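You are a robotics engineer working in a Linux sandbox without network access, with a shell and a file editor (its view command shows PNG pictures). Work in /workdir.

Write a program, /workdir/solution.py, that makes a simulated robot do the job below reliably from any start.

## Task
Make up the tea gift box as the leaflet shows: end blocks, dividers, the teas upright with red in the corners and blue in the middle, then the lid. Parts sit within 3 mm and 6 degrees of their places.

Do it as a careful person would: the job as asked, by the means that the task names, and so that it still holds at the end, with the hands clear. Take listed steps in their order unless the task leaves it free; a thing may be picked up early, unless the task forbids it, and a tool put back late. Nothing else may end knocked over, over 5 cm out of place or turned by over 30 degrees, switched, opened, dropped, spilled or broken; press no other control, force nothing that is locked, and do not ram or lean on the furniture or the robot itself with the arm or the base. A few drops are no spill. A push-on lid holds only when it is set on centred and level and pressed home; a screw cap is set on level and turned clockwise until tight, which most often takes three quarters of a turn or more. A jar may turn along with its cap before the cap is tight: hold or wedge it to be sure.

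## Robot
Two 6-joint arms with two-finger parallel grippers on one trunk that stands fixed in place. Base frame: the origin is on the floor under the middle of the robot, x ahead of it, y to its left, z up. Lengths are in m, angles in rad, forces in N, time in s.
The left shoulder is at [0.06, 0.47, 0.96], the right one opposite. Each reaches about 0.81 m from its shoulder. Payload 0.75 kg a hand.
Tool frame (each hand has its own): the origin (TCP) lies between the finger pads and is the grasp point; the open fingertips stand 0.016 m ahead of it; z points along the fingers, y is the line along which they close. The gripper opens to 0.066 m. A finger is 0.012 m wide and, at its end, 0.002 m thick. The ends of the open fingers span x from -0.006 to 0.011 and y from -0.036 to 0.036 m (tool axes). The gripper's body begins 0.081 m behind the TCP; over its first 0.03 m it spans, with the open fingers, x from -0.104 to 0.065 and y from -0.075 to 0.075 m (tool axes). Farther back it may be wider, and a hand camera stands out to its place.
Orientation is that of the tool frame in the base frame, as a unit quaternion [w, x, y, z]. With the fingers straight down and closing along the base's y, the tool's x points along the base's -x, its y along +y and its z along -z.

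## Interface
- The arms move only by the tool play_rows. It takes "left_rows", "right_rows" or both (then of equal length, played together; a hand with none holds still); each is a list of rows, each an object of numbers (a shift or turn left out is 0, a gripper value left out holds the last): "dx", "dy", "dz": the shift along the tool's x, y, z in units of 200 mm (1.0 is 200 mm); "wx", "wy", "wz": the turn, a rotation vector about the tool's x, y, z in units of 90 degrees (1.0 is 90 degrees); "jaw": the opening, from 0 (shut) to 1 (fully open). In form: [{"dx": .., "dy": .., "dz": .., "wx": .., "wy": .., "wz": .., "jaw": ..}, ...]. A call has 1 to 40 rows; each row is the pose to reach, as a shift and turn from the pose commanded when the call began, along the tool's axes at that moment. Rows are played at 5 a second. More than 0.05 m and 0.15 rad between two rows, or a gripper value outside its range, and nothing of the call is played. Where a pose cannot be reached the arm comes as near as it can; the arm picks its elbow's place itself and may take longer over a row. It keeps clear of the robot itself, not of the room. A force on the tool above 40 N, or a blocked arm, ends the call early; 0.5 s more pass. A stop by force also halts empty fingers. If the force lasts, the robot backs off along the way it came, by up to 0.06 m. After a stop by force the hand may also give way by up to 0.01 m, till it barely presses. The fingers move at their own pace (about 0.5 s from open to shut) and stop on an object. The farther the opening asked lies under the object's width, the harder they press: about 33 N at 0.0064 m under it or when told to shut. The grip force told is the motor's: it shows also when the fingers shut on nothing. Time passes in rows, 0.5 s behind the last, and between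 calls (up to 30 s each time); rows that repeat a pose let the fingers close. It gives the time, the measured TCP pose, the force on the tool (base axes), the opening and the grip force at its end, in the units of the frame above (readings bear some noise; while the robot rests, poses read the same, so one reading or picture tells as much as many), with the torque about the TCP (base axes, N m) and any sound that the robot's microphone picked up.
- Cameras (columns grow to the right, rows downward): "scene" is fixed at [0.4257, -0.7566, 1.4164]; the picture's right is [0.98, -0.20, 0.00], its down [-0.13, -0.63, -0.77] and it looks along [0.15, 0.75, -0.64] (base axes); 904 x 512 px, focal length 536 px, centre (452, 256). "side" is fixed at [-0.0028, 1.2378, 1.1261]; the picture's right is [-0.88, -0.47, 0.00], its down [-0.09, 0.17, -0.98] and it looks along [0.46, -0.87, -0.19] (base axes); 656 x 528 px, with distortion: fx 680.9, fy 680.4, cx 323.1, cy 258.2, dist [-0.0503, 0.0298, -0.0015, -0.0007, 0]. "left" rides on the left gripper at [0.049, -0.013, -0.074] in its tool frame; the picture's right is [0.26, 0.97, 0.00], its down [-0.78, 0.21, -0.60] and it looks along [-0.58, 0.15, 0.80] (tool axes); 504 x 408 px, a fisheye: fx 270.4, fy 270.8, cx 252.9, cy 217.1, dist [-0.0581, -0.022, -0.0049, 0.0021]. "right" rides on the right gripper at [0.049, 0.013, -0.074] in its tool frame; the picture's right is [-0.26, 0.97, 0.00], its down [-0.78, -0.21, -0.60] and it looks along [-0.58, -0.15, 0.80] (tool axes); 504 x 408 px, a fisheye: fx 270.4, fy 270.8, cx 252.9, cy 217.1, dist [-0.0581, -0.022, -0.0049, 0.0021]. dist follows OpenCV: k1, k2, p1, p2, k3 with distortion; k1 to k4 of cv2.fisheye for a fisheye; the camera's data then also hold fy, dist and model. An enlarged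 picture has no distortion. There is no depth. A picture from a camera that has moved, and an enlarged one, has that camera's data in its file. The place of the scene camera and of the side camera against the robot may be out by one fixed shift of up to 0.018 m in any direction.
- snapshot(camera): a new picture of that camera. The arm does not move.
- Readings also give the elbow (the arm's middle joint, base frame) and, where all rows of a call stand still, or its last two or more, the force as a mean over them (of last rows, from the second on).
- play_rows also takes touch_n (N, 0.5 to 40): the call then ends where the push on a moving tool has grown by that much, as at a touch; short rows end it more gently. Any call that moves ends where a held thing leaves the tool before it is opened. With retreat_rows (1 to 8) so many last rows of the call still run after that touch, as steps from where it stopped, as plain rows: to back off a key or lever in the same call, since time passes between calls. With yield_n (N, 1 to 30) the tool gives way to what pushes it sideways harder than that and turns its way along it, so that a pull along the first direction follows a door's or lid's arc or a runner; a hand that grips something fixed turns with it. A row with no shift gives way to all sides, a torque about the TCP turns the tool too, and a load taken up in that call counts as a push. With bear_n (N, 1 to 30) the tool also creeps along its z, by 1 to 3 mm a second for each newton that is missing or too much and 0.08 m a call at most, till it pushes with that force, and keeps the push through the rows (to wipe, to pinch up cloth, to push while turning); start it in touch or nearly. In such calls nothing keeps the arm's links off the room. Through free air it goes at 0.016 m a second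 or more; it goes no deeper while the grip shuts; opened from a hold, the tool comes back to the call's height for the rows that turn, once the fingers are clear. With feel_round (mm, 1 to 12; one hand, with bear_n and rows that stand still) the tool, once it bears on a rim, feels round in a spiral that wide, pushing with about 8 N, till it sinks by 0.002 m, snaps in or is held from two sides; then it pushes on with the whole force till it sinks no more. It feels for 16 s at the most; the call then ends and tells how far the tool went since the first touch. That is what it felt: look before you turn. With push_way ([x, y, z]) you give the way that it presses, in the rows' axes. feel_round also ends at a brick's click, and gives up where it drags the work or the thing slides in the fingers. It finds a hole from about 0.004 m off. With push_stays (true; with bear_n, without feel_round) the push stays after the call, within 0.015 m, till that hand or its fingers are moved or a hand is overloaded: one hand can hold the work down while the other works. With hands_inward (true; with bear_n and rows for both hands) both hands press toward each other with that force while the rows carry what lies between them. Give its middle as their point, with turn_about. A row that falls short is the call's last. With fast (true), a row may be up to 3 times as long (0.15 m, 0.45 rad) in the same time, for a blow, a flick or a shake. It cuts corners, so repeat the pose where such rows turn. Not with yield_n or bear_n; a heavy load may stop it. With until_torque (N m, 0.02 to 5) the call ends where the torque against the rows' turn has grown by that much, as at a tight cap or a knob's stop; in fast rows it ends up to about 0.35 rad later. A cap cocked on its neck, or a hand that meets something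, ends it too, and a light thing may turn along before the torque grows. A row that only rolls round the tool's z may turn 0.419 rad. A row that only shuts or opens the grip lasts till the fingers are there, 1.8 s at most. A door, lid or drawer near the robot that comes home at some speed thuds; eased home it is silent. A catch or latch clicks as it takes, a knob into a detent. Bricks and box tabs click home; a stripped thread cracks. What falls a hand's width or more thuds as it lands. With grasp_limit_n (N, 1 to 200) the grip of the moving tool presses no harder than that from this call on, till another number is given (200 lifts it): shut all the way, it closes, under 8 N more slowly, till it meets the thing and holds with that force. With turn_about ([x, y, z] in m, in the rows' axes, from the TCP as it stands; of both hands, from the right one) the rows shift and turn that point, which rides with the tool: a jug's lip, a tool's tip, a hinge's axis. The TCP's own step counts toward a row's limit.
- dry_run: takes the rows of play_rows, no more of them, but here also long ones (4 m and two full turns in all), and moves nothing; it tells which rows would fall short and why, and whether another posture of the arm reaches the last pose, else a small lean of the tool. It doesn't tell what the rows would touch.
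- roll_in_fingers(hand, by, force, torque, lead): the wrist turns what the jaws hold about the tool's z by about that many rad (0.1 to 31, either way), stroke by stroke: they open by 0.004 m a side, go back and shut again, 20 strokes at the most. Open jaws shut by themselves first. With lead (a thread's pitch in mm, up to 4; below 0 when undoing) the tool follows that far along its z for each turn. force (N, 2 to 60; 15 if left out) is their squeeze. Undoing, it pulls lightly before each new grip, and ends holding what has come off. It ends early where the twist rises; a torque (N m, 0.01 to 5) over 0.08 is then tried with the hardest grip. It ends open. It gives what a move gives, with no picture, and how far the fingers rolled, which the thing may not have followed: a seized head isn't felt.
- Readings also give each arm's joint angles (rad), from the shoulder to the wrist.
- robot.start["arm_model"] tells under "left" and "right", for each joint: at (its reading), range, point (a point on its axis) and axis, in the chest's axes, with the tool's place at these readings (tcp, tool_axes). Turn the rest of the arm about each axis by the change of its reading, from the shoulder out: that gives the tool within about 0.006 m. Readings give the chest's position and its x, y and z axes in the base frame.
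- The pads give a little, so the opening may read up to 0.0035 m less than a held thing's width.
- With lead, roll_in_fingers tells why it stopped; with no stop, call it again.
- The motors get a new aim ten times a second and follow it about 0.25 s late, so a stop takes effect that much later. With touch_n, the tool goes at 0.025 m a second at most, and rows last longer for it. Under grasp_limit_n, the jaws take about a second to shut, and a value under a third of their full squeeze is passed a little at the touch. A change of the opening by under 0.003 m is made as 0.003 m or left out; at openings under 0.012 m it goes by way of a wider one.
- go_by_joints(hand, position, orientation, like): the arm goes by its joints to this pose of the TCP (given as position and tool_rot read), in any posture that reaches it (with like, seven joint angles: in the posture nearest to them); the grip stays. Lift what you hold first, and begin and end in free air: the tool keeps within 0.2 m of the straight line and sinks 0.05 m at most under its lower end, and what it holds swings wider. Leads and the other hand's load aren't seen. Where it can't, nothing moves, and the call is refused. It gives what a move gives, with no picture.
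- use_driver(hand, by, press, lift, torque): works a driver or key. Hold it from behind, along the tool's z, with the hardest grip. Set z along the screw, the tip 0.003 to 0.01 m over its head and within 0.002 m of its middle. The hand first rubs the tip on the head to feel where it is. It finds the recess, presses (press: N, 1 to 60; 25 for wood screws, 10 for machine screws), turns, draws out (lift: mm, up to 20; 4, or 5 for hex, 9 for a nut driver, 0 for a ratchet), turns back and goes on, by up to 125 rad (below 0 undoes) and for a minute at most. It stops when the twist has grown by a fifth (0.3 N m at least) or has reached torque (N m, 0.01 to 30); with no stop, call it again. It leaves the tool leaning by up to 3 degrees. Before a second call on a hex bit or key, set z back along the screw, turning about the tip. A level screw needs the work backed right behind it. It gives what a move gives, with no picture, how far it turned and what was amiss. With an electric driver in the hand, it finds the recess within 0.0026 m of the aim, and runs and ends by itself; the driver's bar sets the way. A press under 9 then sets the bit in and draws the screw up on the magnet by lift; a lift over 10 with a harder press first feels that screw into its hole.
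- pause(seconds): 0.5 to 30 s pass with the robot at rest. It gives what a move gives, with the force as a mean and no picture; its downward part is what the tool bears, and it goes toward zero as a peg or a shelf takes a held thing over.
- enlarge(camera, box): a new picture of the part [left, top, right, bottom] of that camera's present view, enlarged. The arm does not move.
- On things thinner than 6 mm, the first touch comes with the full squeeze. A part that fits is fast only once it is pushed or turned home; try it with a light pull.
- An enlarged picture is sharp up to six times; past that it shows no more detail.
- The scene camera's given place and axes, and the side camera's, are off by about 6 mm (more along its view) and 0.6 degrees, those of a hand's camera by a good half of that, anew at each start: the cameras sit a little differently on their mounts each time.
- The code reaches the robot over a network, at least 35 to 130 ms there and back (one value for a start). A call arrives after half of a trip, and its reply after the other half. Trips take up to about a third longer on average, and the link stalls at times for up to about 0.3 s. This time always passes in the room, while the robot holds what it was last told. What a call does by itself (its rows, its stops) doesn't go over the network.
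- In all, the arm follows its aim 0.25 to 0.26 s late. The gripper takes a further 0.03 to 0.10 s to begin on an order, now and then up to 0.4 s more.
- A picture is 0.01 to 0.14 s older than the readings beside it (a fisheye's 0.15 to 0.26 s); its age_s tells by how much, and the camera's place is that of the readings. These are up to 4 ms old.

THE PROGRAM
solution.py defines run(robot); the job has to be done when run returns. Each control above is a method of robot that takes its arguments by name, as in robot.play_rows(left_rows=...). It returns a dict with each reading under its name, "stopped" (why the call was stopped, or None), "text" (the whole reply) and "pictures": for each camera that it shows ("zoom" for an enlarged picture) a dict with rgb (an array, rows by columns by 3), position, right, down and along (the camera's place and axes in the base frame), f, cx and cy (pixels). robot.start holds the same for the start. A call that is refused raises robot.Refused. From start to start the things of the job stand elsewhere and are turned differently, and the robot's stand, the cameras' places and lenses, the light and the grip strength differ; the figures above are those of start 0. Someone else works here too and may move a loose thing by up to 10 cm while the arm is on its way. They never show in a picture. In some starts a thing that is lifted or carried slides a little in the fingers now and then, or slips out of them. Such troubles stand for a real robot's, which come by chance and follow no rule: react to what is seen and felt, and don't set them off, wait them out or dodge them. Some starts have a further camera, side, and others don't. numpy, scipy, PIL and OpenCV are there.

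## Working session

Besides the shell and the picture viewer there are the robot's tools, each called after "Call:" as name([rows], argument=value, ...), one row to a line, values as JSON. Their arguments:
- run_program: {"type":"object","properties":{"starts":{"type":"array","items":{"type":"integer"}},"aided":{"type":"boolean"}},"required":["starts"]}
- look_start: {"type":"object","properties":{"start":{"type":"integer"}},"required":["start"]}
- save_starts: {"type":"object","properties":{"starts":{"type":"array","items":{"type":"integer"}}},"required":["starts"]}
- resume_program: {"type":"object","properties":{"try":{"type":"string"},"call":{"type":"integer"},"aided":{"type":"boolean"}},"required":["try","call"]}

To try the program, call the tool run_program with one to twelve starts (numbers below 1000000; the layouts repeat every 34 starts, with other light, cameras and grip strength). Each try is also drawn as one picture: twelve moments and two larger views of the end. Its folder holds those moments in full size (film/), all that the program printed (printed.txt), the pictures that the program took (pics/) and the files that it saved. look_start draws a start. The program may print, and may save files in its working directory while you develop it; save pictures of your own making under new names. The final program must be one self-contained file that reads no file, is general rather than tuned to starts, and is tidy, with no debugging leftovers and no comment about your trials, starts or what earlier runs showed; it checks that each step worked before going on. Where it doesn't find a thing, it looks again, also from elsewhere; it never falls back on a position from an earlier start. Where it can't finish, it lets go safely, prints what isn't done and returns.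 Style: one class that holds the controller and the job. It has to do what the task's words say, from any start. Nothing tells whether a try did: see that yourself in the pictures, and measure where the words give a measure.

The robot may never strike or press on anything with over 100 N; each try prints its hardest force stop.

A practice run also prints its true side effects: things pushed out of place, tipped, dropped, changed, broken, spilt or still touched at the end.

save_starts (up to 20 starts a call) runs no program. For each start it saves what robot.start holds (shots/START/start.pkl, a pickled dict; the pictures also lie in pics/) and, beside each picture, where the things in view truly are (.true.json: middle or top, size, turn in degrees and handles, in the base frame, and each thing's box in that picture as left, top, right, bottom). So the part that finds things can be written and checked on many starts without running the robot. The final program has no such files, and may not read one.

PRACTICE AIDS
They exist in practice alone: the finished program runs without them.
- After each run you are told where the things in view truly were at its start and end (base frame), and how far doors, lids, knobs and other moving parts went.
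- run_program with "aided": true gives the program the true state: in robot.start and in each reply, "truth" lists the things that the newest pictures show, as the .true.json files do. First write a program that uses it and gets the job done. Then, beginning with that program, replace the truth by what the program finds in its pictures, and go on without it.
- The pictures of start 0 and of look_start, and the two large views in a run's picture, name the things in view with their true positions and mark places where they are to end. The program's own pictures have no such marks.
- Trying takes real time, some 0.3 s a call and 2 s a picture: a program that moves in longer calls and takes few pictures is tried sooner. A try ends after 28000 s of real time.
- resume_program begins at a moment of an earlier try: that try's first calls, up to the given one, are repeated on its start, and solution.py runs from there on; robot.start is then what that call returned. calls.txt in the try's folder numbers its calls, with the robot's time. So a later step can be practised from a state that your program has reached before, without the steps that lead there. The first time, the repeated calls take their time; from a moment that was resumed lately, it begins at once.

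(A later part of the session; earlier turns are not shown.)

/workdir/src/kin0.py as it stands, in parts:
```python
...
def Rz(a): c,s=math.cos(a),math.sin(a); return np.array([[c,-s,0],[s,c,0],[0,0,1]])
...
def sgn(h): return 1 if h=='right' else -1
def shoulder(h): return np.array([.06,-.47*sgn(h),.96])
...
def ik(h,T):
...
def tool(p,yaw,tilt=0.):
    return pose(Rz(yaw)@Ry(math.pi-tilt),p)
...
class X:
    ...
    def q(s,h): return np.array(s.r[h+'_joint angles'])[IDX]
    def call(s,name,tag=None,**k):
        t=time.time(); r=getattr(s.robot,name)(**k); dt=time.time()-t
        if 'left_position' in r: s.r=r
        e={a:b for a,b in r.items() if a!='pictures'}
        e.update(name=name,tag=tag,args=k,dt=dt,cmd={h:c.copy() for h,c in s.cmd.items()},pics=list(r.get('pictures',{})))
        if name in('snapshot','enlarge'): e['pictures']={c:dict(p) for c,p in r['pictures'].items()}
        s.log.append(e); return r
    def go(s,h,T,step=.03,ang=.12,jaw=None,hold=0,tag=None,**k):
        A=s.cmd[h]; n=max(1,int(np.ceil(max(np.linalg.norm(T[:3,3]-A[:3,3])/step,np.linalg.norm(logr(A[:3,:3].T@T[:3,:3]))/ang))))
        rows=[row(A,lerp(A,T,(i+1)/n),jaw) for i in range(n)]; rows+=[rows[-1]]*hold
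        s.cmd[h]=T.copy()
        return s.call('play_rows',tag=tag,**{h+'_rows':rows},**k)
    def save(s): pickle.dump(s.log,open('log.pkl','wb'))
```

View /workdir/v/a.png

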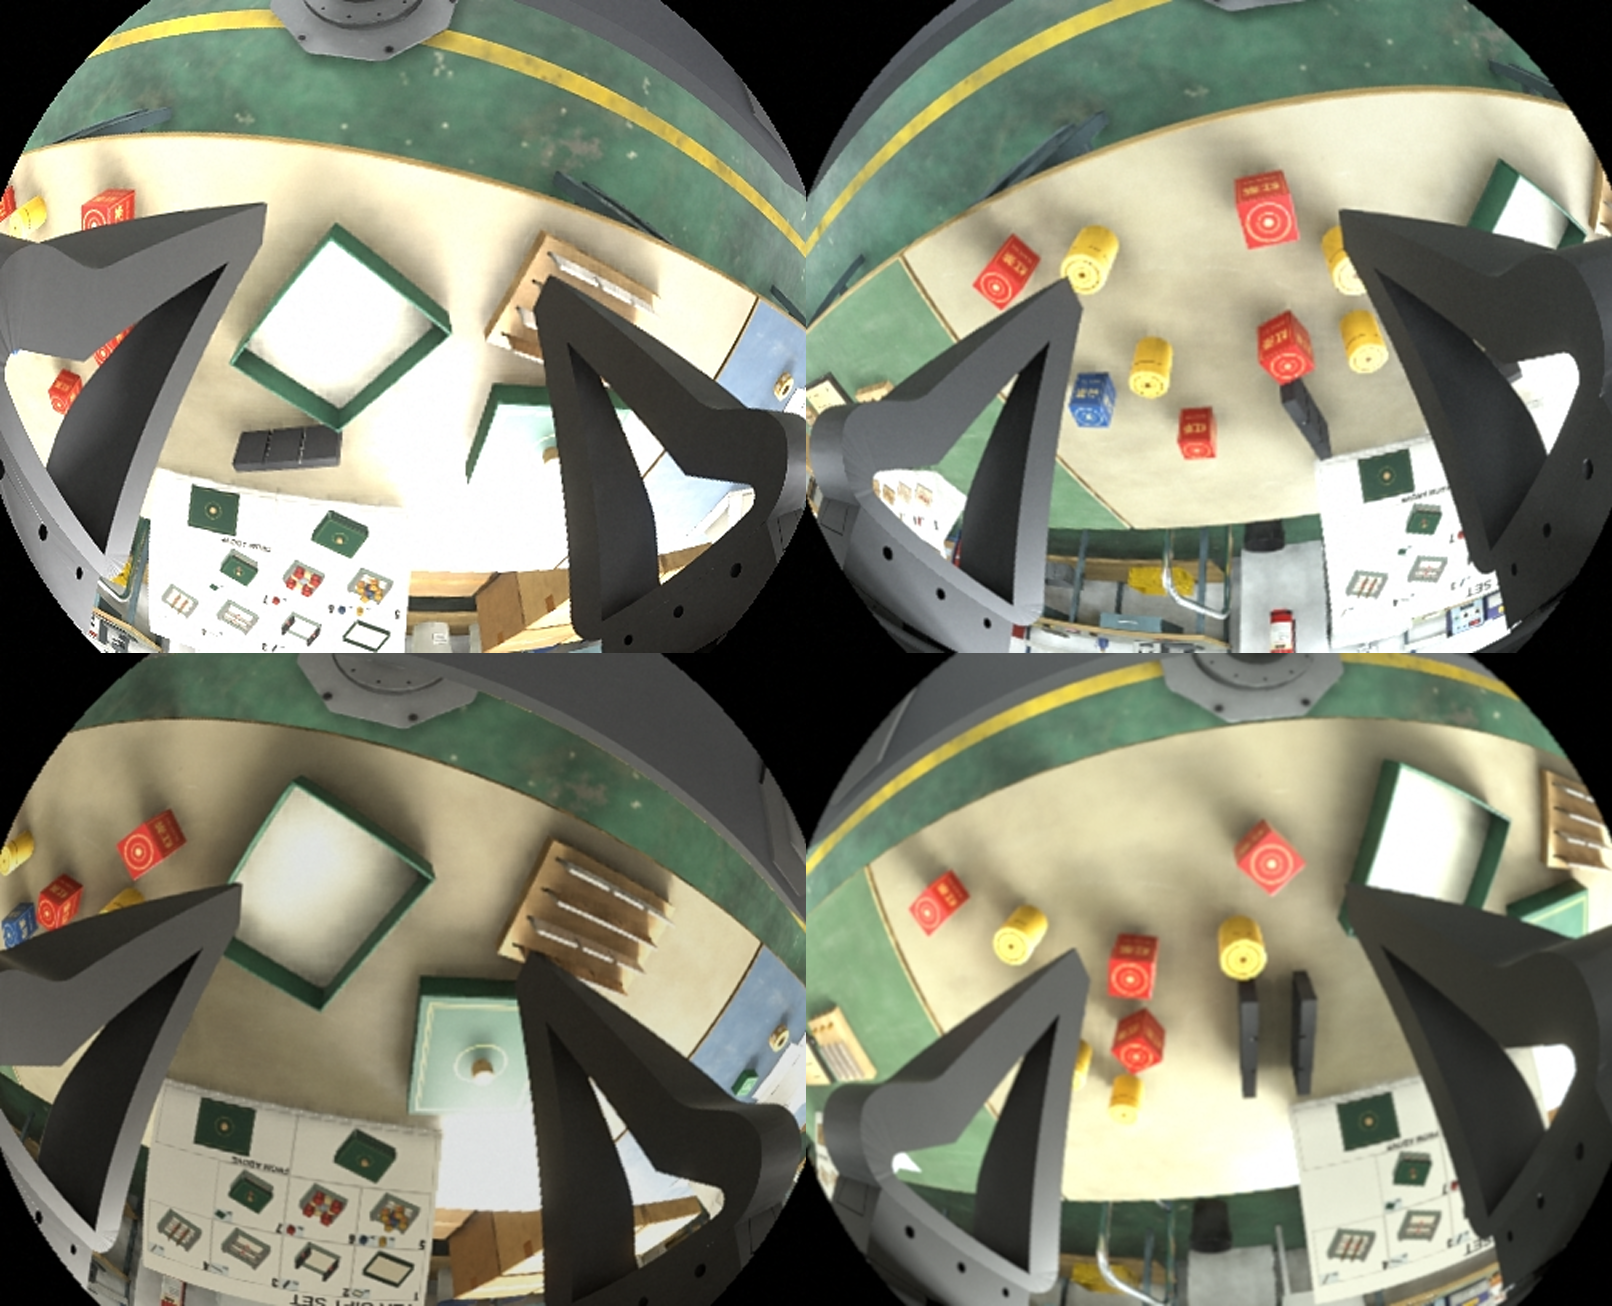

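```bash
cd /workdir; cat > mont.py <<'E'
import sys,cv2,numpy as np
def mont(ims,out,cols=2,scale=1.0):
    ims=[cv2.imread(i) if isinstance(i,str) else i for i in ims]
    if scale!=1: ims=[cv2.resize(i,None,fx=scale,fy=scale,interpolation=cv2.INTER_CUBIC if scale>1 else cv2.INTER_AREA) for i in ims]
    H=max(i.shape[0] for i in ims);W=max(i.shape[1] for i in ims)
    rows=(len(ims)+cols-1)//cols
    o=np.zeros((rows*H,cols*W,3),np.uint8)
    for k,i in enumerate(ims): o[k//cols*H:k//cols*H+i.shape[0],k%cols*W:k%cols*W+i.shape[1]]=i
    cv2.imwrite(out,o)
if __name__=='__main__':
    mont(sys.argv[4:],sys.argv[1],int(sys.argv[2]),float(sys.argv[3]))
E
python3 mont.py v/a.png 2 1.3 runs/004_start0/pics/08[89]*.png runs/004_start0/pics/09[01]*.png
```

```text
(no output)
```

View /workdir/v/a.png

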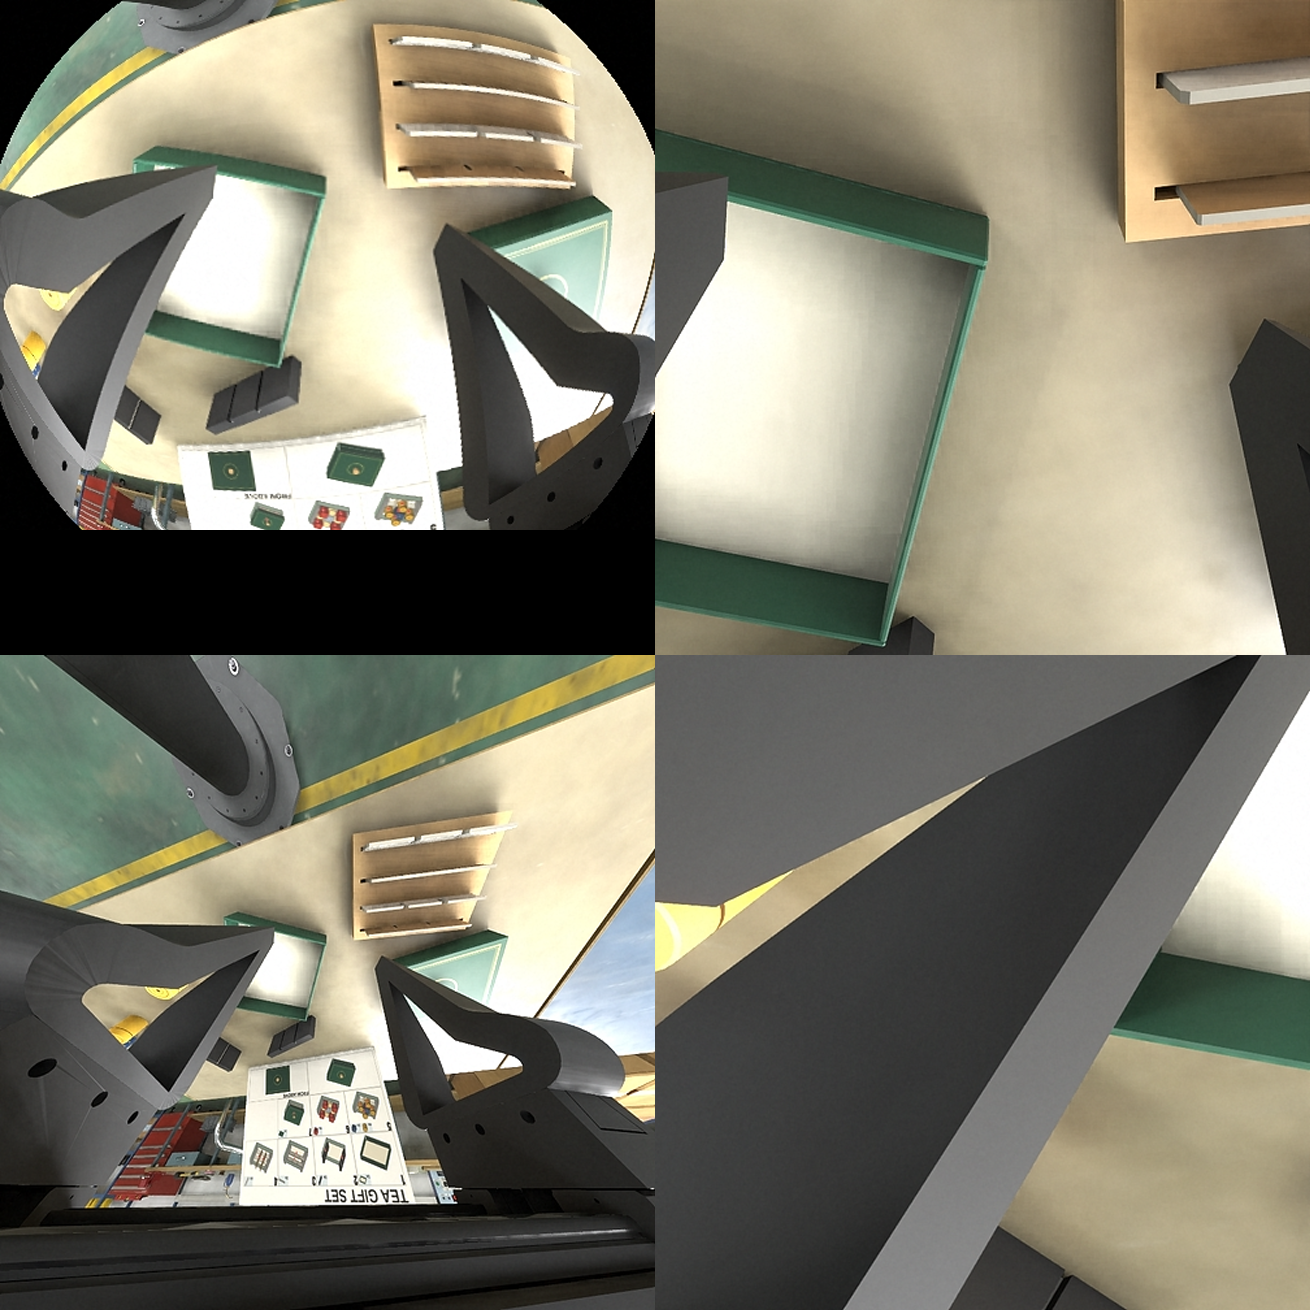

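```bash
cd /workdir; python3 mont.py v/a.png 3 0.7 $(for i in 6 8 10 11 13 15 16 18 20 22 24 27 29 30 35; do echo shots/$i/pics/000_scene.png; done)
```

```text
(no output)
```

View /workdir/v/a.png

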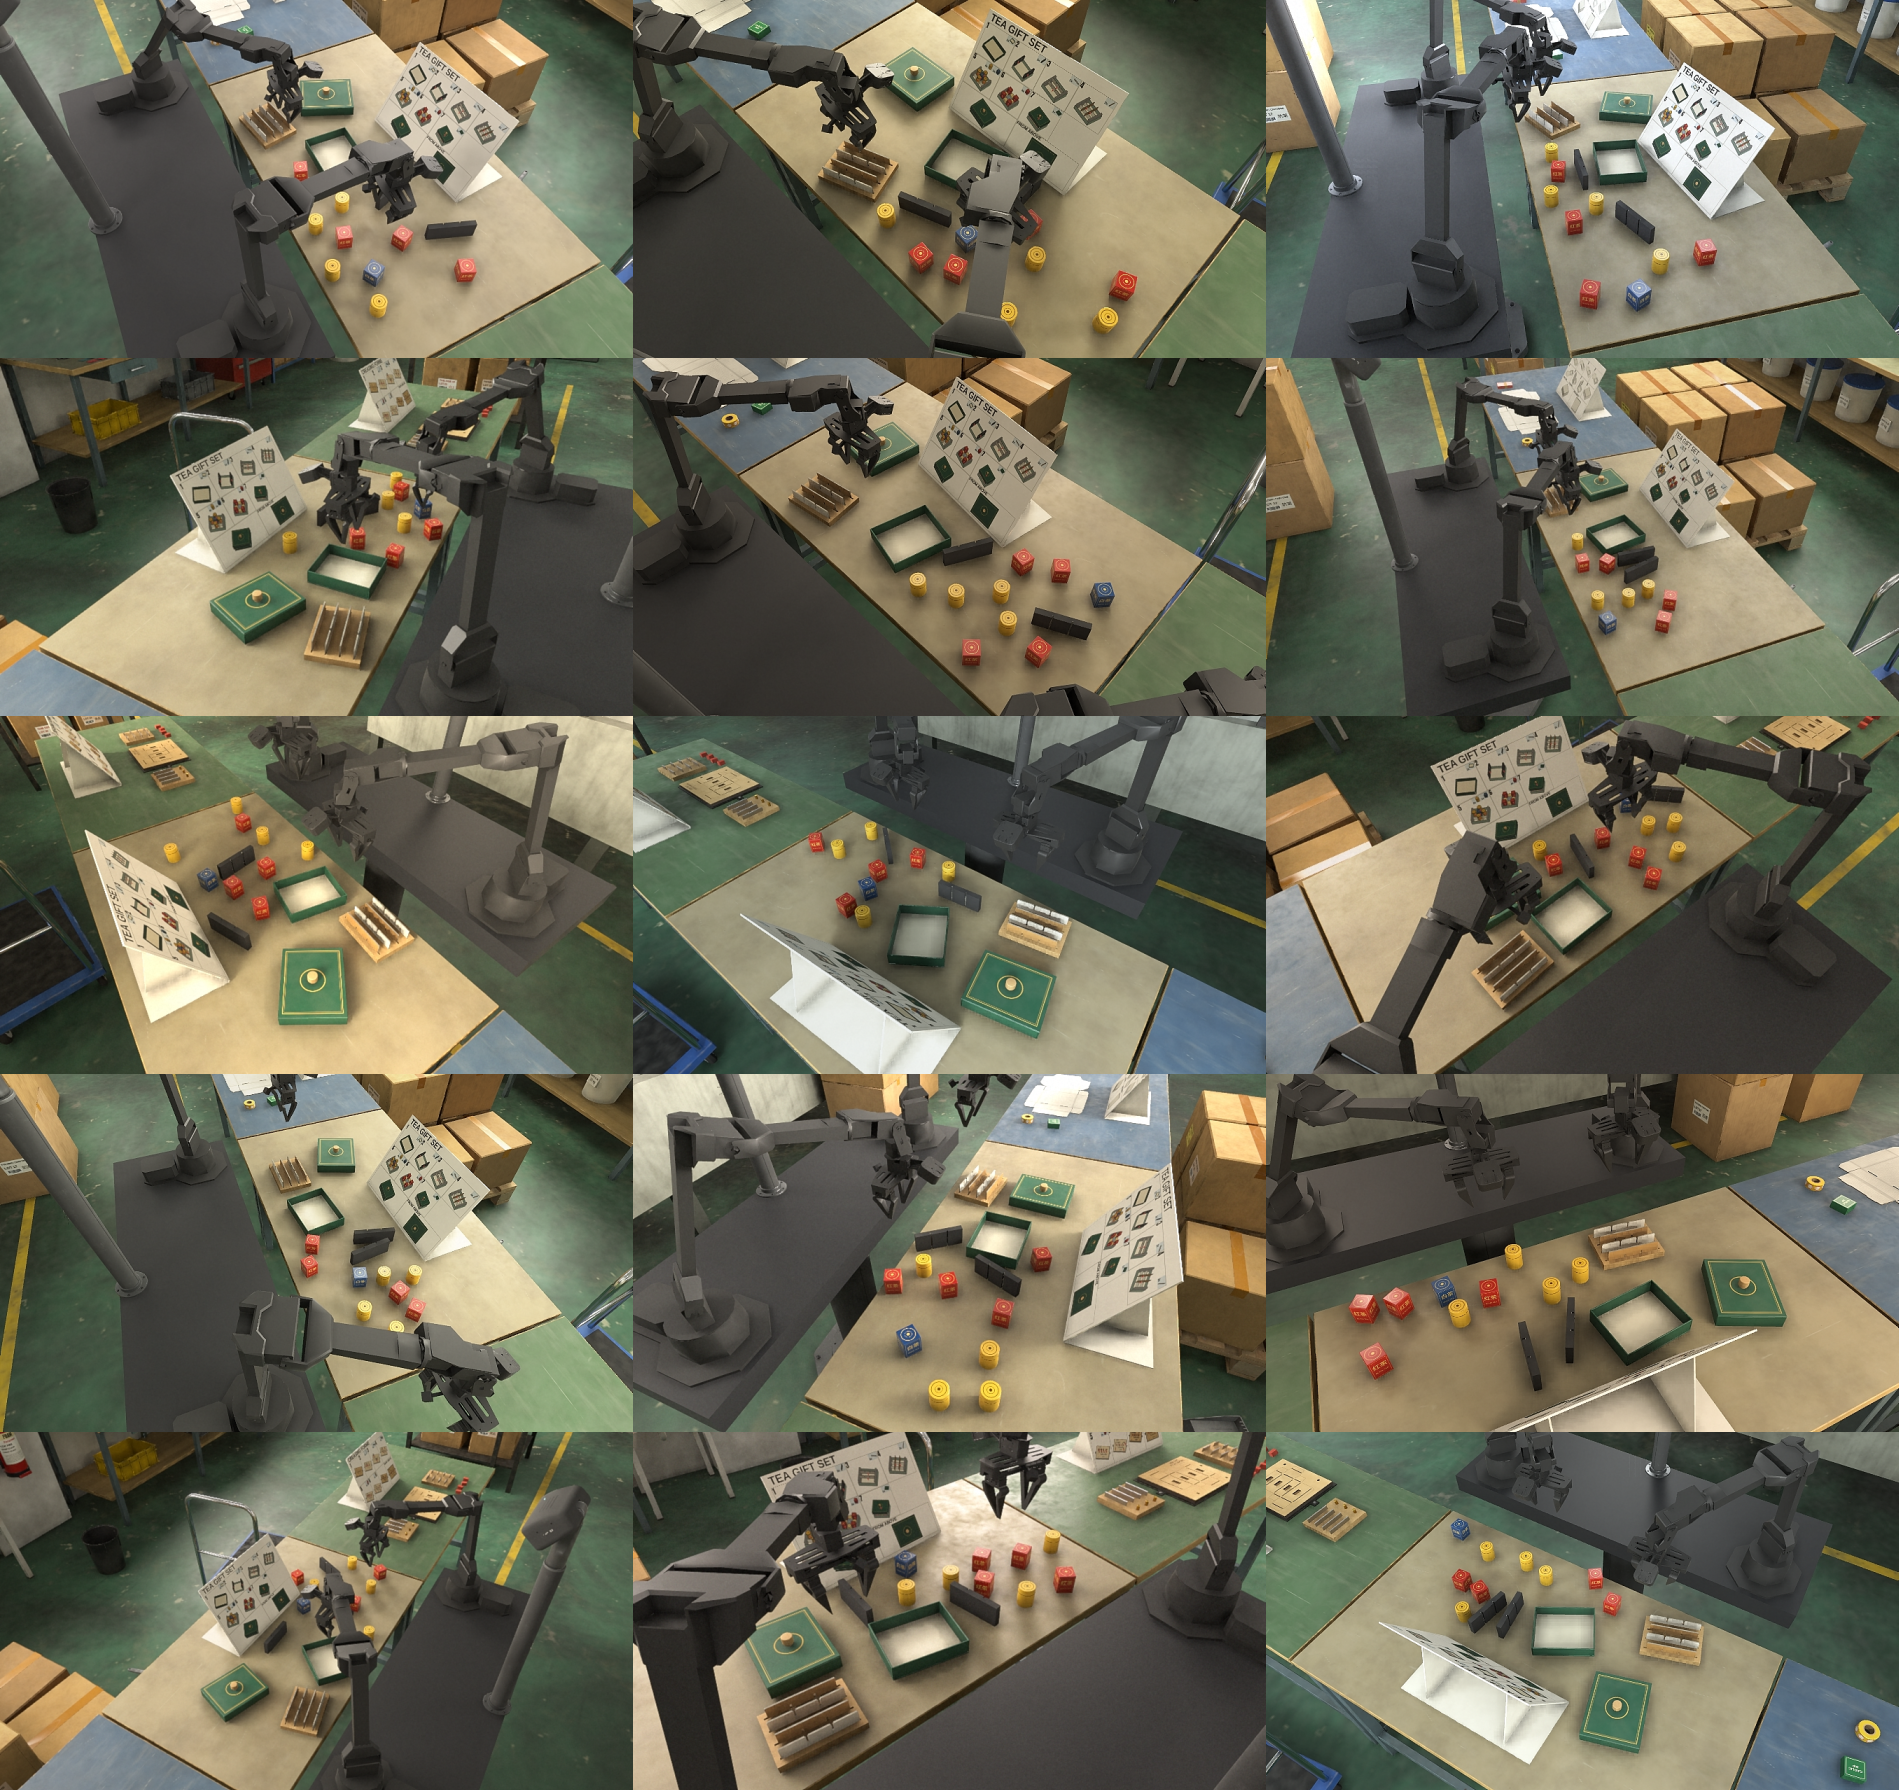

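```bash
cd /workdir; cat src/kin0.py > solution.py; cat >> solution.py <<'E'
def run(robot):
    x=X(robot); rng=np.random.default_rng(1)
    truth=robot.start['truth']
    print(str(truth)[:300])
    x.log.append(dict(name='start',truth=truth,pics=[]))
    x.go('right',tool([.25,-.6,1.05],-.3),step=.045)
    for h in('left','right'):
        n=0
        while n<26:
            tilt=rng.uniform(0,.6); 
            p=np.array([rng.uniform(.33,.62),rng.uniform(0,.4) if h=='left' else rng.uniform(-.35,.02),rng.uniform(.86,.95)])
            d=p-shoulder(h); az=math.atan2(d[1],d[0])
            yaw=az+rng.uniform(-1,1)*(1.5 if tilt<.2 else .7)
            T=tool(p,yaw,tilt); q=ik(h,T)
            if q is None or q[2]<.45 or q[4]<.3: continue
            look=p[:2]+np.array([math.cos(yaw),math.sin(yaw)])*.1
            x.go(h,T,step=.045,ang=.14,hold=1); n+=1
            x.call('enlarge',camera=h,box=[110,30,400,300],tag=h)
        x.go(h,tool([.25,-.6*sgn(h),1.05],-.3*sgn(h)),step=.045)
    x.save()
E
```

```text
(no output)
```

Call:
run_program(starts=[0,3,13], aided=true)

```text
start 0: the program ran to its end; ended at 120 s after 107 calls; force stops 0; side effects: none; picture: runs/005_start0/film.png
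truly, at the start (base frame, m): tea gift box middle [0.53, 0.131, 0.76], turned -30.0 degrees; grooved end block middle [0.699, 0.091, 0.768], turned 22.0 degrees; grooved end block middle [0.699, -0.129, 0.768], turned -76.0 degrees; long divider middle [0.407, 0.381, 0.768], turned -99.0 degrees; cross divider middle [0.438, 0.376, 0.768], turned -99.0 degrees; long divider middle [0.47, 0.371, 0.768], turned -99.0 degrees; cross divider middle [0.502, 0.366, 0.768], turned -99.0 degrees; little tea carton middle [0.416, -0.375, 0.766], turned -68.0 degrees; tea tube middle [0.593, -0.057, 0.766], turned 158.0 degrees; little tea carton middle [0.705, -0.269, 0.766], turned 84.0 degrees; tea tube middle [0.491, -0.064, 0.766], turned -93.0 degrees; little tea carton middle [0.612, -0.373, 0.766], turned -101.0 degrees; tea tube middle [0.575, -0.281, 0.766], turned 64.0 degrees; little tea carton middle [0.426, -0.125, 0.766], turned 89.0 degrees; tea tube middle [0.431, -0.284, 0.766], turned 129.0 degrees; little tea carton middle [0.582, -0.138, 0.766], turned -157.0 degrees
truly, at the end (base frame, m): tea gift box middle [0.53, 0.131, 0.76], turned -30.0 degrees; grooved end block middle [0.699, 0.091, 0.768], turned 22.0 degrees; grooved end block middle [0.699, -0.129, 0.768], turned -76.0 degrees; long divider middle [0.407, 0.381, 0.768], turned -99.0 degrees; cross divider middle [0.438, 0.376, 0.768], turned -99.0 degrees; long divider middle [0.47, 0.371, 0.768], turned -99.0 degrees; cross divider middle [0.502, 0.366, 0.768], turned -99.0 degrees; little tea carton middle [0.416, -0.375, 0.766], turned -68.0 degrees; tea tube middle [0.593, -0.057, 0.766], turned 158.0 degrees; little tea carton middle [0.705, -0.269, 0.766], turned 84.0 degrees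; tea tube middle [0.491, -0.064, 0.766], turned -93.0 degrees; little tea carton middle [0.612, -0.373, 0.766], turned -101.0 degrees; tea tube middle [0.575, -0.281, 0.766], turned 64.0 degrees; little tea carton middle [0.426, -0.125, 0.766], turned 89.0 degrees; tea tube middle [0.431, -0.284, 0.766], turned 129.0 degrees; little tea carton middle [0.582, -0.138, 0.766], turned -157.0 degrees
[{'name': 'tea gift box', 'centre': [0.53, 0.131, 0.76], 'size': [0.177, 0.145, 0.04], 'yaw': -30.0, 'tilt': 0, 'foot_top_z': [0.74, 0.78]}, {'name': 'grooved end block', 'centre': [0.699, 0.091, 0.768], 'size': [0.016, 0.137, 0.056], 'yaw': 22.0, 'tilt': 0, 'foot_top_z': [0.74, 0.796]}, {'name': 'g

start 3: the program ran to its end; ended at 131 s after 107 calls; force stops 0; side effects: none; picture: runs/005_start3/film.png
truly, at the start (base frame, m): tea gift box middle [0.496, 0.148, 0.76], turned 1.0 degrees; grooved end block middle [0.642, 0.015, 0.768], turned -10.0 degrees; grooved end block middle [0.572, -0.185, 0.768], turned 133.0 degrees; long divider middle [0.387, 0.344, 0.768], turned -94.0 degrees; cross divider middle [0.419, 0.341, 0.768], turned -94.0 degrees; long divider middle [0.451, 0.339, 0.768], turned -94.0 degrees; cross divider middle [0.483, 0.337, 0.768], turned -94.0 degrees; little tea carton middle [0.498, -0.313, 0.766], turned 129.0 degrees; tea tube middle [0.745, -0.338, 0.766], turned 68.0 degrees; little tea carton middle [0.351, -0.356, 0.766], turned 112.0 degrees; tea tube middle [0.515, 0.0, 0.766], turned -156.0 degrees; little tea carton middle [0.617, -0.329, 0.766], turned -168.0 degrees; tea tube middle [0.423, -0.07, 0.766], turned -177.0 degrees; little tea carton middle [0.59, -0.437, 0.766], turned 127.0 degrees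; tea tube middle [0.439, -0.21, 0.766], turned 137.0 degrees; little tea carton middle [0.469, -0.48, 0.766], turned 35.0 degrees
truly, at the end (base frame, m): tea gift box middle [0.496, 0.148, 0.76], turned 1.0 degrees; grooved end block middle [0.642, 0.015, 0.768], turned -10.0 degrees; grooved end block middle [0.572, -0.185, 0.768], turned 133.0 degrees; long divider middle [0.387, 0.344, 0.768], turned -94.0 degrees; cross divider middle [0.419, 0.341, 0.768], turned -94.0 degrees; long divider middle [0.451, 0.339, 0.768], turned -94.0 degrees; cross divider middle [0.483, 0.337, 0.768], turned -94.0 degrees; little tea carton middle [0.498, -0.313, 0.766], turned 129.0 degrees; tea tube middle [0.745, -0.338, 0.766], turned 68.0 degrees; little tea carton middle [0.351, -0.356, 0.766], turned 112.0 degrees; tea tube middle [0.515, 0.0, 0.766], turned -156.0 degrees; little tea carton middle [0.617, -0.329, 0.766], turned -168.0 degrees; tea tube middle [0.423, -0.07, 0.766], turned -177.0 degrees; little tea carton middle [0.59, -0.437, 0.766], turned 127.0 degrees; tea tube middle [0.439, -0.21, 0.766], turned 137.0 degrees; little tea carton middle [0.469, -0.48, 0.766], turned 35.0 degrees
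[{'name': 'tea gift box', 'centre': [0.496, 0.148, 0.76], 'size': [0.177, 0.145, 0.04], 'yaw': 1.0, 'tilt': 0, 'foot_top_z': [0.74, 0.78]}, {'name': 'grooved end block', 'centre': [0.642, 0.015, 0.768], 'size': [0.016, 0.137, 0.056], 'yaw': -10.0, 'tilt': 0, 'foot_top_z': [0.74, 0.796]}, {'name': 'g

start 13: the program ran to its end; ended at 120 s after 107 calls; force stops 0; side effects: none; picture: runs/005_start13/film.png
truly, at the start (base frame, m): tea gift box middle [0.45, 0.135, 0.76], turned 166.0 degrees; grooved end block middle [0.521, -0.015, 0.768], turned -117.0 degrees; grooved end block middle [0.518, -0.326, 0.768], turned 25.0 degrees; long divider middle [0.326, 0.43, 0.768], turned -82.0 degrees; cross divider middle [0.357, 0.434, 0.768], turned -82.0 degrees; long divider middle [0.389, 0.439, 0.768], turned -82.0 degrees; cross divider middle [0.421, 0.443, 0.768], turned -82.0 degrees; little tea carton middle [0.421, -0.333, 0.766], turned -179.0 degrees; tea tube middle [0.397, -0.09, 0.766], turned -116.0 degrees; little tea carton middle [0.645, -0.232, 0.766], turned 131.0 degrees; tea tube middle [0.486, -0.163, 0.766], turned -25.0 degrees; little tea carton middle [0.659, -0.352, 0.766], turned -132.0 degrees; tea tube middle [0.428, -0.233, 0.766], turned 24.0 degrees; little tea carton middle [0.597, -0.143, 0.766], turned -12.0 degrees; tea tube middle [0.353, 0.003, 0.766], turned -89.0 degrees; little tea carton middle [0.311, -0.222, 0.766], turned -46.0 degrees
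truly, at the end (base frame, m): tea gift box middle [0.45, 0.135, 0.76], turned 166.0 degrees; grooved end block middle [0.521, -0.015, 0.768], turned -117.0 degrees; grooved end block middle [0.518, -0.326, 0.768], turned 25.0 degrees; long divider middle [0.326, 0.43, 0.768], turned -82.0 degrees; cross divider middle [0.357, 0.434, 0.768], turned -82.0 degrees; long divider middle [0.389, 0.439, 0.768], turned -82.0 degrees; cross divider middle [0.421, 0.443, 0.768], turned -82.0 degrees; little tea carton middle [0.421, -0.333, 0.766], turned -179.0 degrees; tea tube middle [0.397, -0.09, 0.766], turned -116.0 degrees; little tea carton middle [0.645, -0.232, 0.766], turned 131.0 degrees; tea tube middle [0.486, -0.163, 0.766], turned -25.0 degrees; little tea carton middle [0.659, -0.352, 0.766], turned -132.0 degrees; tea tube middle [0.428, -0.233, 0.766], turned 24.0 degrees; little tea carton middle [0.597, -0.143, 0.766], turned -12.0 degrees; tea tube middle [0.353, 0.003, 0.766], turned -89.0 degrees; little tea carton middle [0.311, -0.222, 0.766], turned -46.0 degrees
[{'name': 'tea gift box', 'centre': [0.45, 0.135, 0.76], 'size': [0.177, 0.145, 0.04], 'yaw': 166.0, 'tilt': 0, 'foot_top_z': [0.74, 0.78]}, {'name': 'grooved end block', 'centre': [0.521, -0.015, 0.768], 'size': [0.016, 0.137, 0.056], 'yaw': -117.0, 'tilt': 0, 'foot_top_z': [0.74, 0.796]}, {'name':
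```

```bash
cd /workdir; cat > t_ov.py <<'E'
exec(open('src/kin0.py').read())
import cv2,sys
from mont import mont
log=pickle.load(open(sys.argv[1]+'/log.pkl','rb'))
truth=log[0]['truth']
ims=[]
for e in log:
    if e['name']!='enlarge': continue
    p=e['pictures']['zoom']; im=p['rgb'][:,:,::-1].copy()
    R=np.array([p['right'],p['down'],p['along']])
    for t in truth:
        C=np.array([[a,b,c] for a in(-.5,.5) for b in(-.5,.5) for c in(-.5,.5)])*t['size']@Rz(np.radians(t['yaw'])).T+t['centre']
        c=(C-p['position'])@R.T
        if c[:,2].min()<.02: continue
        uv=c[:,:2]/c[:,2:]*p['f']+[p['cx'],p['cy']]
        for a,b in((1,3),(3,7),(7,5),(5,1)):
            cv2.line(im,tuple(uv[a].astype(int)),tuple(uv[b].astype(int)),(255,0,255),1)
    ims.append(im)
print(p['f'],p['cx'],p['cy'])
mont(ims[0:8]+ims[26:30],'v/a.png',4,0.9)
E
python3 t_ov.py runs/005_start0
```

```text
299.2 246.1 360.6
```

View /workdir/v/a.png

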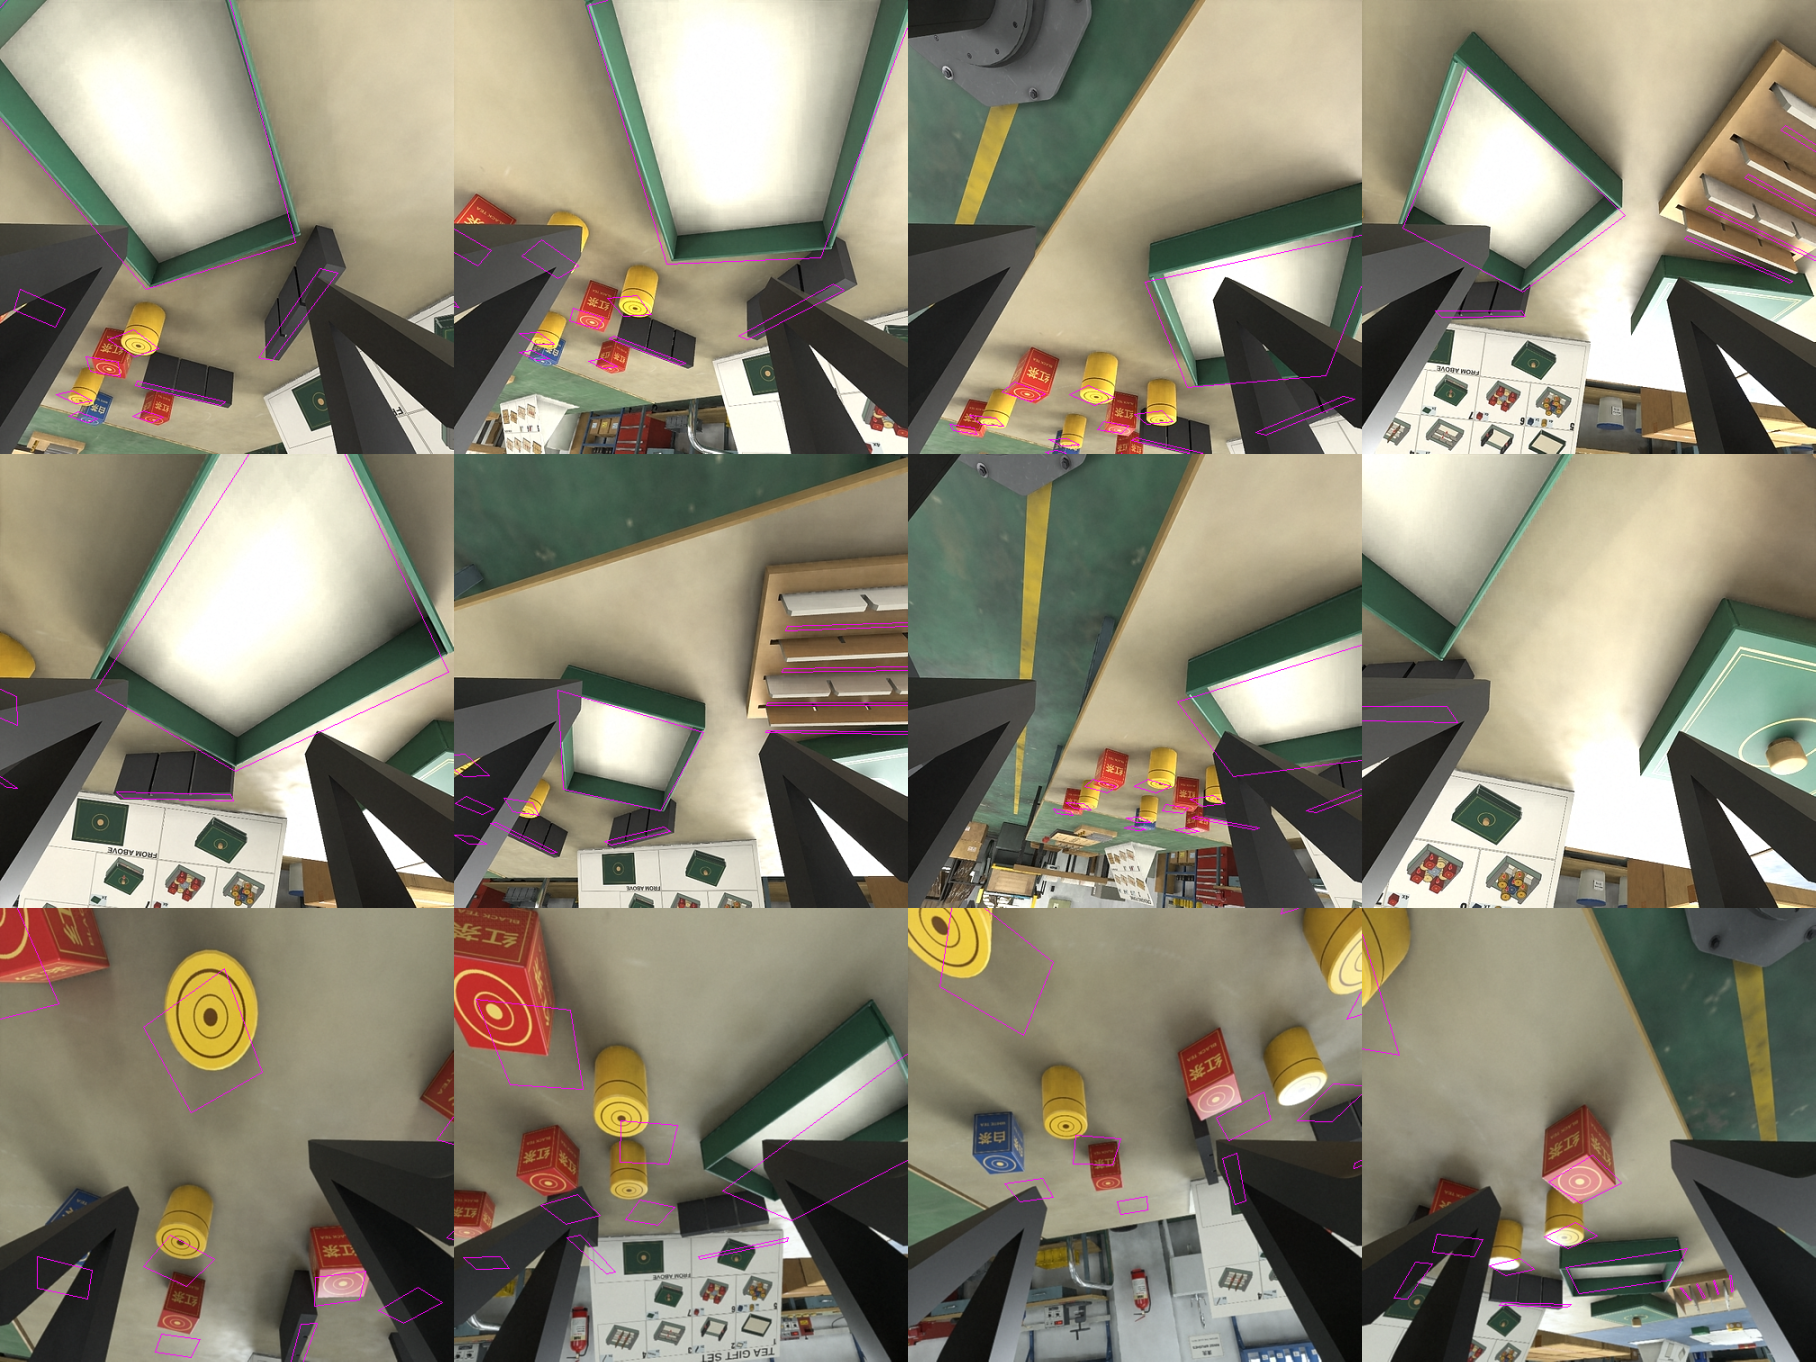

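```bash
cd /workdir; cat src/kin0.py > solution.py; cat >> solution.py <<'E'
def zoom_at(x,cam,P,rad,tag=None):
    p=x.robot.start['pictures'][cam]
    c=np.array([p['right'],p['down'],p['along']])@(np.array(P)-p['position'])
    u,v=c[0]/c[2]*p['f']+p['cx'],c[1]/c[2]*p['f']+p['cy']; r=rad/c[2]*p['f']
    return x.call('enlarge',camera=cam,box=[float(u-r),float(v-r),float(u+r),float(v+r)],tag=tag)
def run(robot):
    x=X(robot)
    truth=robot.start['truth']
    x.log.append(dict(name='start',truth=truth,pics=[]))
    x.go('right',tool([.25,-.6,1.05],-.3),step=.045)
    sp=robot.start['pictures']['side']['position']
    P=np.array([.42,.47,1.03]); az=math.atan2(*(P-sp)[1::-1])
    for k,(yaw,jaw) in enumerate(((az,1),(az,.0),(az+math.pi/2,0),(az+math.pi/2,1))):
        x.go('left',tool(P,yaw),step=.045,jaw=jaw,hold=4)
        zoom_at(x,'side',P+[0,0,.02],.06); zoom_at(x,'side',P+[0,0,.1],.16)
    for jaw in (0,.1,.25,.4,.55,.7,.85,1):
        x.go('left',tool([.5,.47,.9],0),step=.045,jaw=jaw,hold=4)
        x.call('enlarge',camera='left',box=[110,30,400,300],tag=jaw)
    def close(h,tgt,yaw,tilt,dist,z=40):
        T=tool([0,0,0],yaw,tilt); cam=np.array([.049,.013*sgn(h),-.074]); d=np.array([-.3,-.12*sgn(h),.95])
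        T[:3,3]=np.array(tgt)-T[:3,:3]@(cam+d*dist)
        if ik(h,T) is None: print('no',tgt,yaw); return
        U=T.copy();U[2,3]=.93; x.go(h,U,step=.045); x.go(h,T,step=.03,hold=2)
        x.call('enlarge',camera=h,box=[110,30,400,300],tag=h)
        x.call('enlarge',camera=h,box=[190,70,330,190],tag=h)
        x.go(h,U,step=.045)
    for t in truth:
        c=np.array(t['centre']); 
        if t['name']=='cross divider':
            for yaw in(-1.2,0,1.0): close('left',c+[0,0,.018],yaw,.1,.15)
    x.go('left',tool([.25,.6,1.05],.3),step=.045)
    for t in truth:
        c=np.array(t['centre']); 
        if t['name']=='grooved end block':
            for yaw in(-.4,.3,.9): close('right',c+[0,0,.028],yaw,.35,.15)
    x.go('right',tool([.25,-.6,1.05],-.3),step=.045)
    for t in truth[:5]:
        for cam in('scene','side'): zoom_at(x,cam,t['centre'],.07)
    x.save()
E
```

```text
(no output)
```

Call:
run_program(starts=[4], aided=true)

```text
start 4: the program crashed; ended at 6 s after 4 calls; force stops 0; side effects: none; picture: runs/006_start4/film.png
truly, at the start (base frame, m): tea gift box middle [0.401, 0.038, 0.76], turned 159.0 degrees; grooved end block middle [0.581, -0.11, 0.768], turned 85.0 degrees; grooved end block middle [0.572, -0.171, 0.768], turned -97.0 degrees; long divider middle [0.295, 0.313, 0.768], turned -91.0 degrees; cross divider middle [0.327, 0.312, 0.768], turned -91.0 degrees; long divider middle [0.359, 0.311, 0.768], turned -91.0 degrees; cross divider middle [0.391, 0.31, 0.768], turned -91.0 degrees; little tea carton middle [0.458, -0.268, 0.766], turned -108.0 degrees; tea tube middle [0.458, -0.162, 0.766], turned 173.0 degrees; little tea carton middle [0.554, -0.29, 0.766], turned 110.0 degrees; tea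 tube middle [0.398, -0.373, 0.766], turned -111.0 degrees; little tea carton middle [0.505, -0.372, 0.766], turned 97.0 degrees; tea tube middle [0.575, -0.383, 0.766], turned -93.0 degrees; little tea carton middle [0.372, -0.126, 0.766], turned 38.0 degrees; tea tube middle [0.647, -0.336, 0.766], turned -80.0 degrees; little tea carton middle [0.336, -0.458, 0.766], turned -162.0 degrees
truly, at the end (base frame, m): tea gift box middle [0.401, 0.038, 0.76], turned 159.0 degrees; grooved end block middle [0.581, -0.11, 0.768], turned 85.0 degrees; grooved end block middle [0.572, -0.171, 0.768], turned -97.0 degrees; long divider middle [0.295, 0.313, 0.768], turned -91.0 degrees; cross divider middle [0.327, 0.312, 0.768], turned -91.0 degrees; long divider middle [0.359, 0.311, 0.768], turned -91.0 degrees; cross divider middle [0.391, 0.31, 0.768], turned -91.0 degrees; little tea carton middle [0.458, -0.268, 0.766], turned -108.0 degrees; tea tube middle [0.458, -0.162, 0.766], turned 173.0 degrees; little tea carton middle [0.554, -0.29, 0.766], turned 110.0 degrees; tea tube middle [0.398, -0.373, 0.766], turned -111.0 degrees; little tea carton middle [0.505, -0.372, 0.766], turned 97.0 degrees; tea tube middle [0.575, -0.383, 0.766], turned -93.0 degrees; little tea carton middle [0.372, -0.126, 0.766], turned 38.0 degrees; tea tube middle [0.647, -0.336, 0.766], turned -80.0 degrees; little tea carton middle [0.336, -0.458, 0.766], turned -162.0 degrees
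Traceback (most recent call last):
  File "solution.py", line 79, in run
    zoom_at(x,'side',P+[0,0,.02],.06); zoom_at(x,'side',P+[0,0,.1],.16)
                                       ~~~~~~~^^^^^^^^^^^^^^^^^^^^^^^^^
  File "solution.py", line 69, in zoom_at
    return x.call('enlarge',camera=cam,box=[float(u-r),float(v-r),float(u+r),float(v+r)],tag=tag)
           ~~~~~~^^^^^^^^^^^^^^^^^^^^^^^^^^^^^^^^^^^^^^^^^^^^^^^^^^^^^^^^^^^^^^^^^^^^^^^^^^^^^^^^
  File "solution.py", line 53, in call
    t=time.time(); r=getattr(s.robot,name)(**k); dt=time.time()-t
                     ~~~~~~~~~~~~~~~~~~~~~^^^^^
Refused: -110.03548261265985 is not a number from 0 to 656
```

```bash
cd /workdir; python3 - <<'E'
s=open('solution.py').read()
s=s.replace("box=[float(u-r),float(v-r),float(u+r),float(v+r)]","box=[float(np.clip(u-r,0,W-9)),float(np.clip(v-r,0,H-9)),float(np.clip(u+r,9,W)),float(np.clip(v+r,9,H))]").replace("    return x.call('enlarge',camera=cam","    H,W=p['rgb'].shape[:2]\n    return x.call('enlarge',camera=cam")
s=s.replace("P=np.array([.42,.47,1.03])","P=np.array([.45,.1,.96])").replace("az=math.atan2(*(P-sp)[1::-1])","az=math.atan2(*(P-sp)[1::-1]); az=(az+math.pi)%math.pi-math.pi")
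open('solution.py','w').write(s)
import pickle
print(pickle.load(open('shots/4/start.pkl','rb'))['pictures']['side'])
E
```

```text
{'position': array([0.1111, 0.8201, 1.0988]), 'right': array([-0.9079, -0.4193,  0.    ]), 'down': array([-0.1196,  0.259 , -0.9584]), 'along': array([ 0.4019, -0.8701, -0.2853]), 'f': 619.3, 'cx': 323.1, 'cy': 258.2, 'fy': 618.9, 'dist': array([-0.0503,  0.0298, -0.0015, -0.0007,  0.    ]), 'model': 'radial', 'age_s': 0.042, 'rgb': array([[[ 80,  80,  76],
        [ 38,  43,  46],
        [ 28,  36,  44],
        ...,
        [ 57,  55,  51],
        [ 58,  56,  51],
        [ 61,  57,  55]],

       [[ 84,  81,  77],
        [ 38,  41,  42],
        [ 25,  31,  37],
        ...,
        [ 59,  55,  51],
        [ 55,  54,  50],
        [ 56,  54,  53]],

       [[ 85,  85,  78],
        [ 50,  55,  53],
        [ 26,  30,  35],
        ...,
        [ 51,  49,  46],
        [ 53,  52,  48],
        [ 54,  54,  49]],

       ...,

       [[211, 189, 147],
        [209, 187, 147],
        [208, 186, 146],
        ...,
        [ 63,  60,  54],
        [ 66,  62,  58],
        [ 65,  61,  57]],

       [[210, 188, 149],
        [209, 185, 147],
        [210, 187, 149],
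        ...,
        [ 62,  59,  55],
        [ 62,  59,  54],
        [ 62,  59,  55]],

       [[208, 186, 150],
        [211, 187, 147],
        [213, 188, 150],
        ...,
        [ 61,  59,  56],
        [ 60,  57,  53],
        [ 58,  58,  49]]], shape=(528, 656, 3), dtype=uint8)}
```

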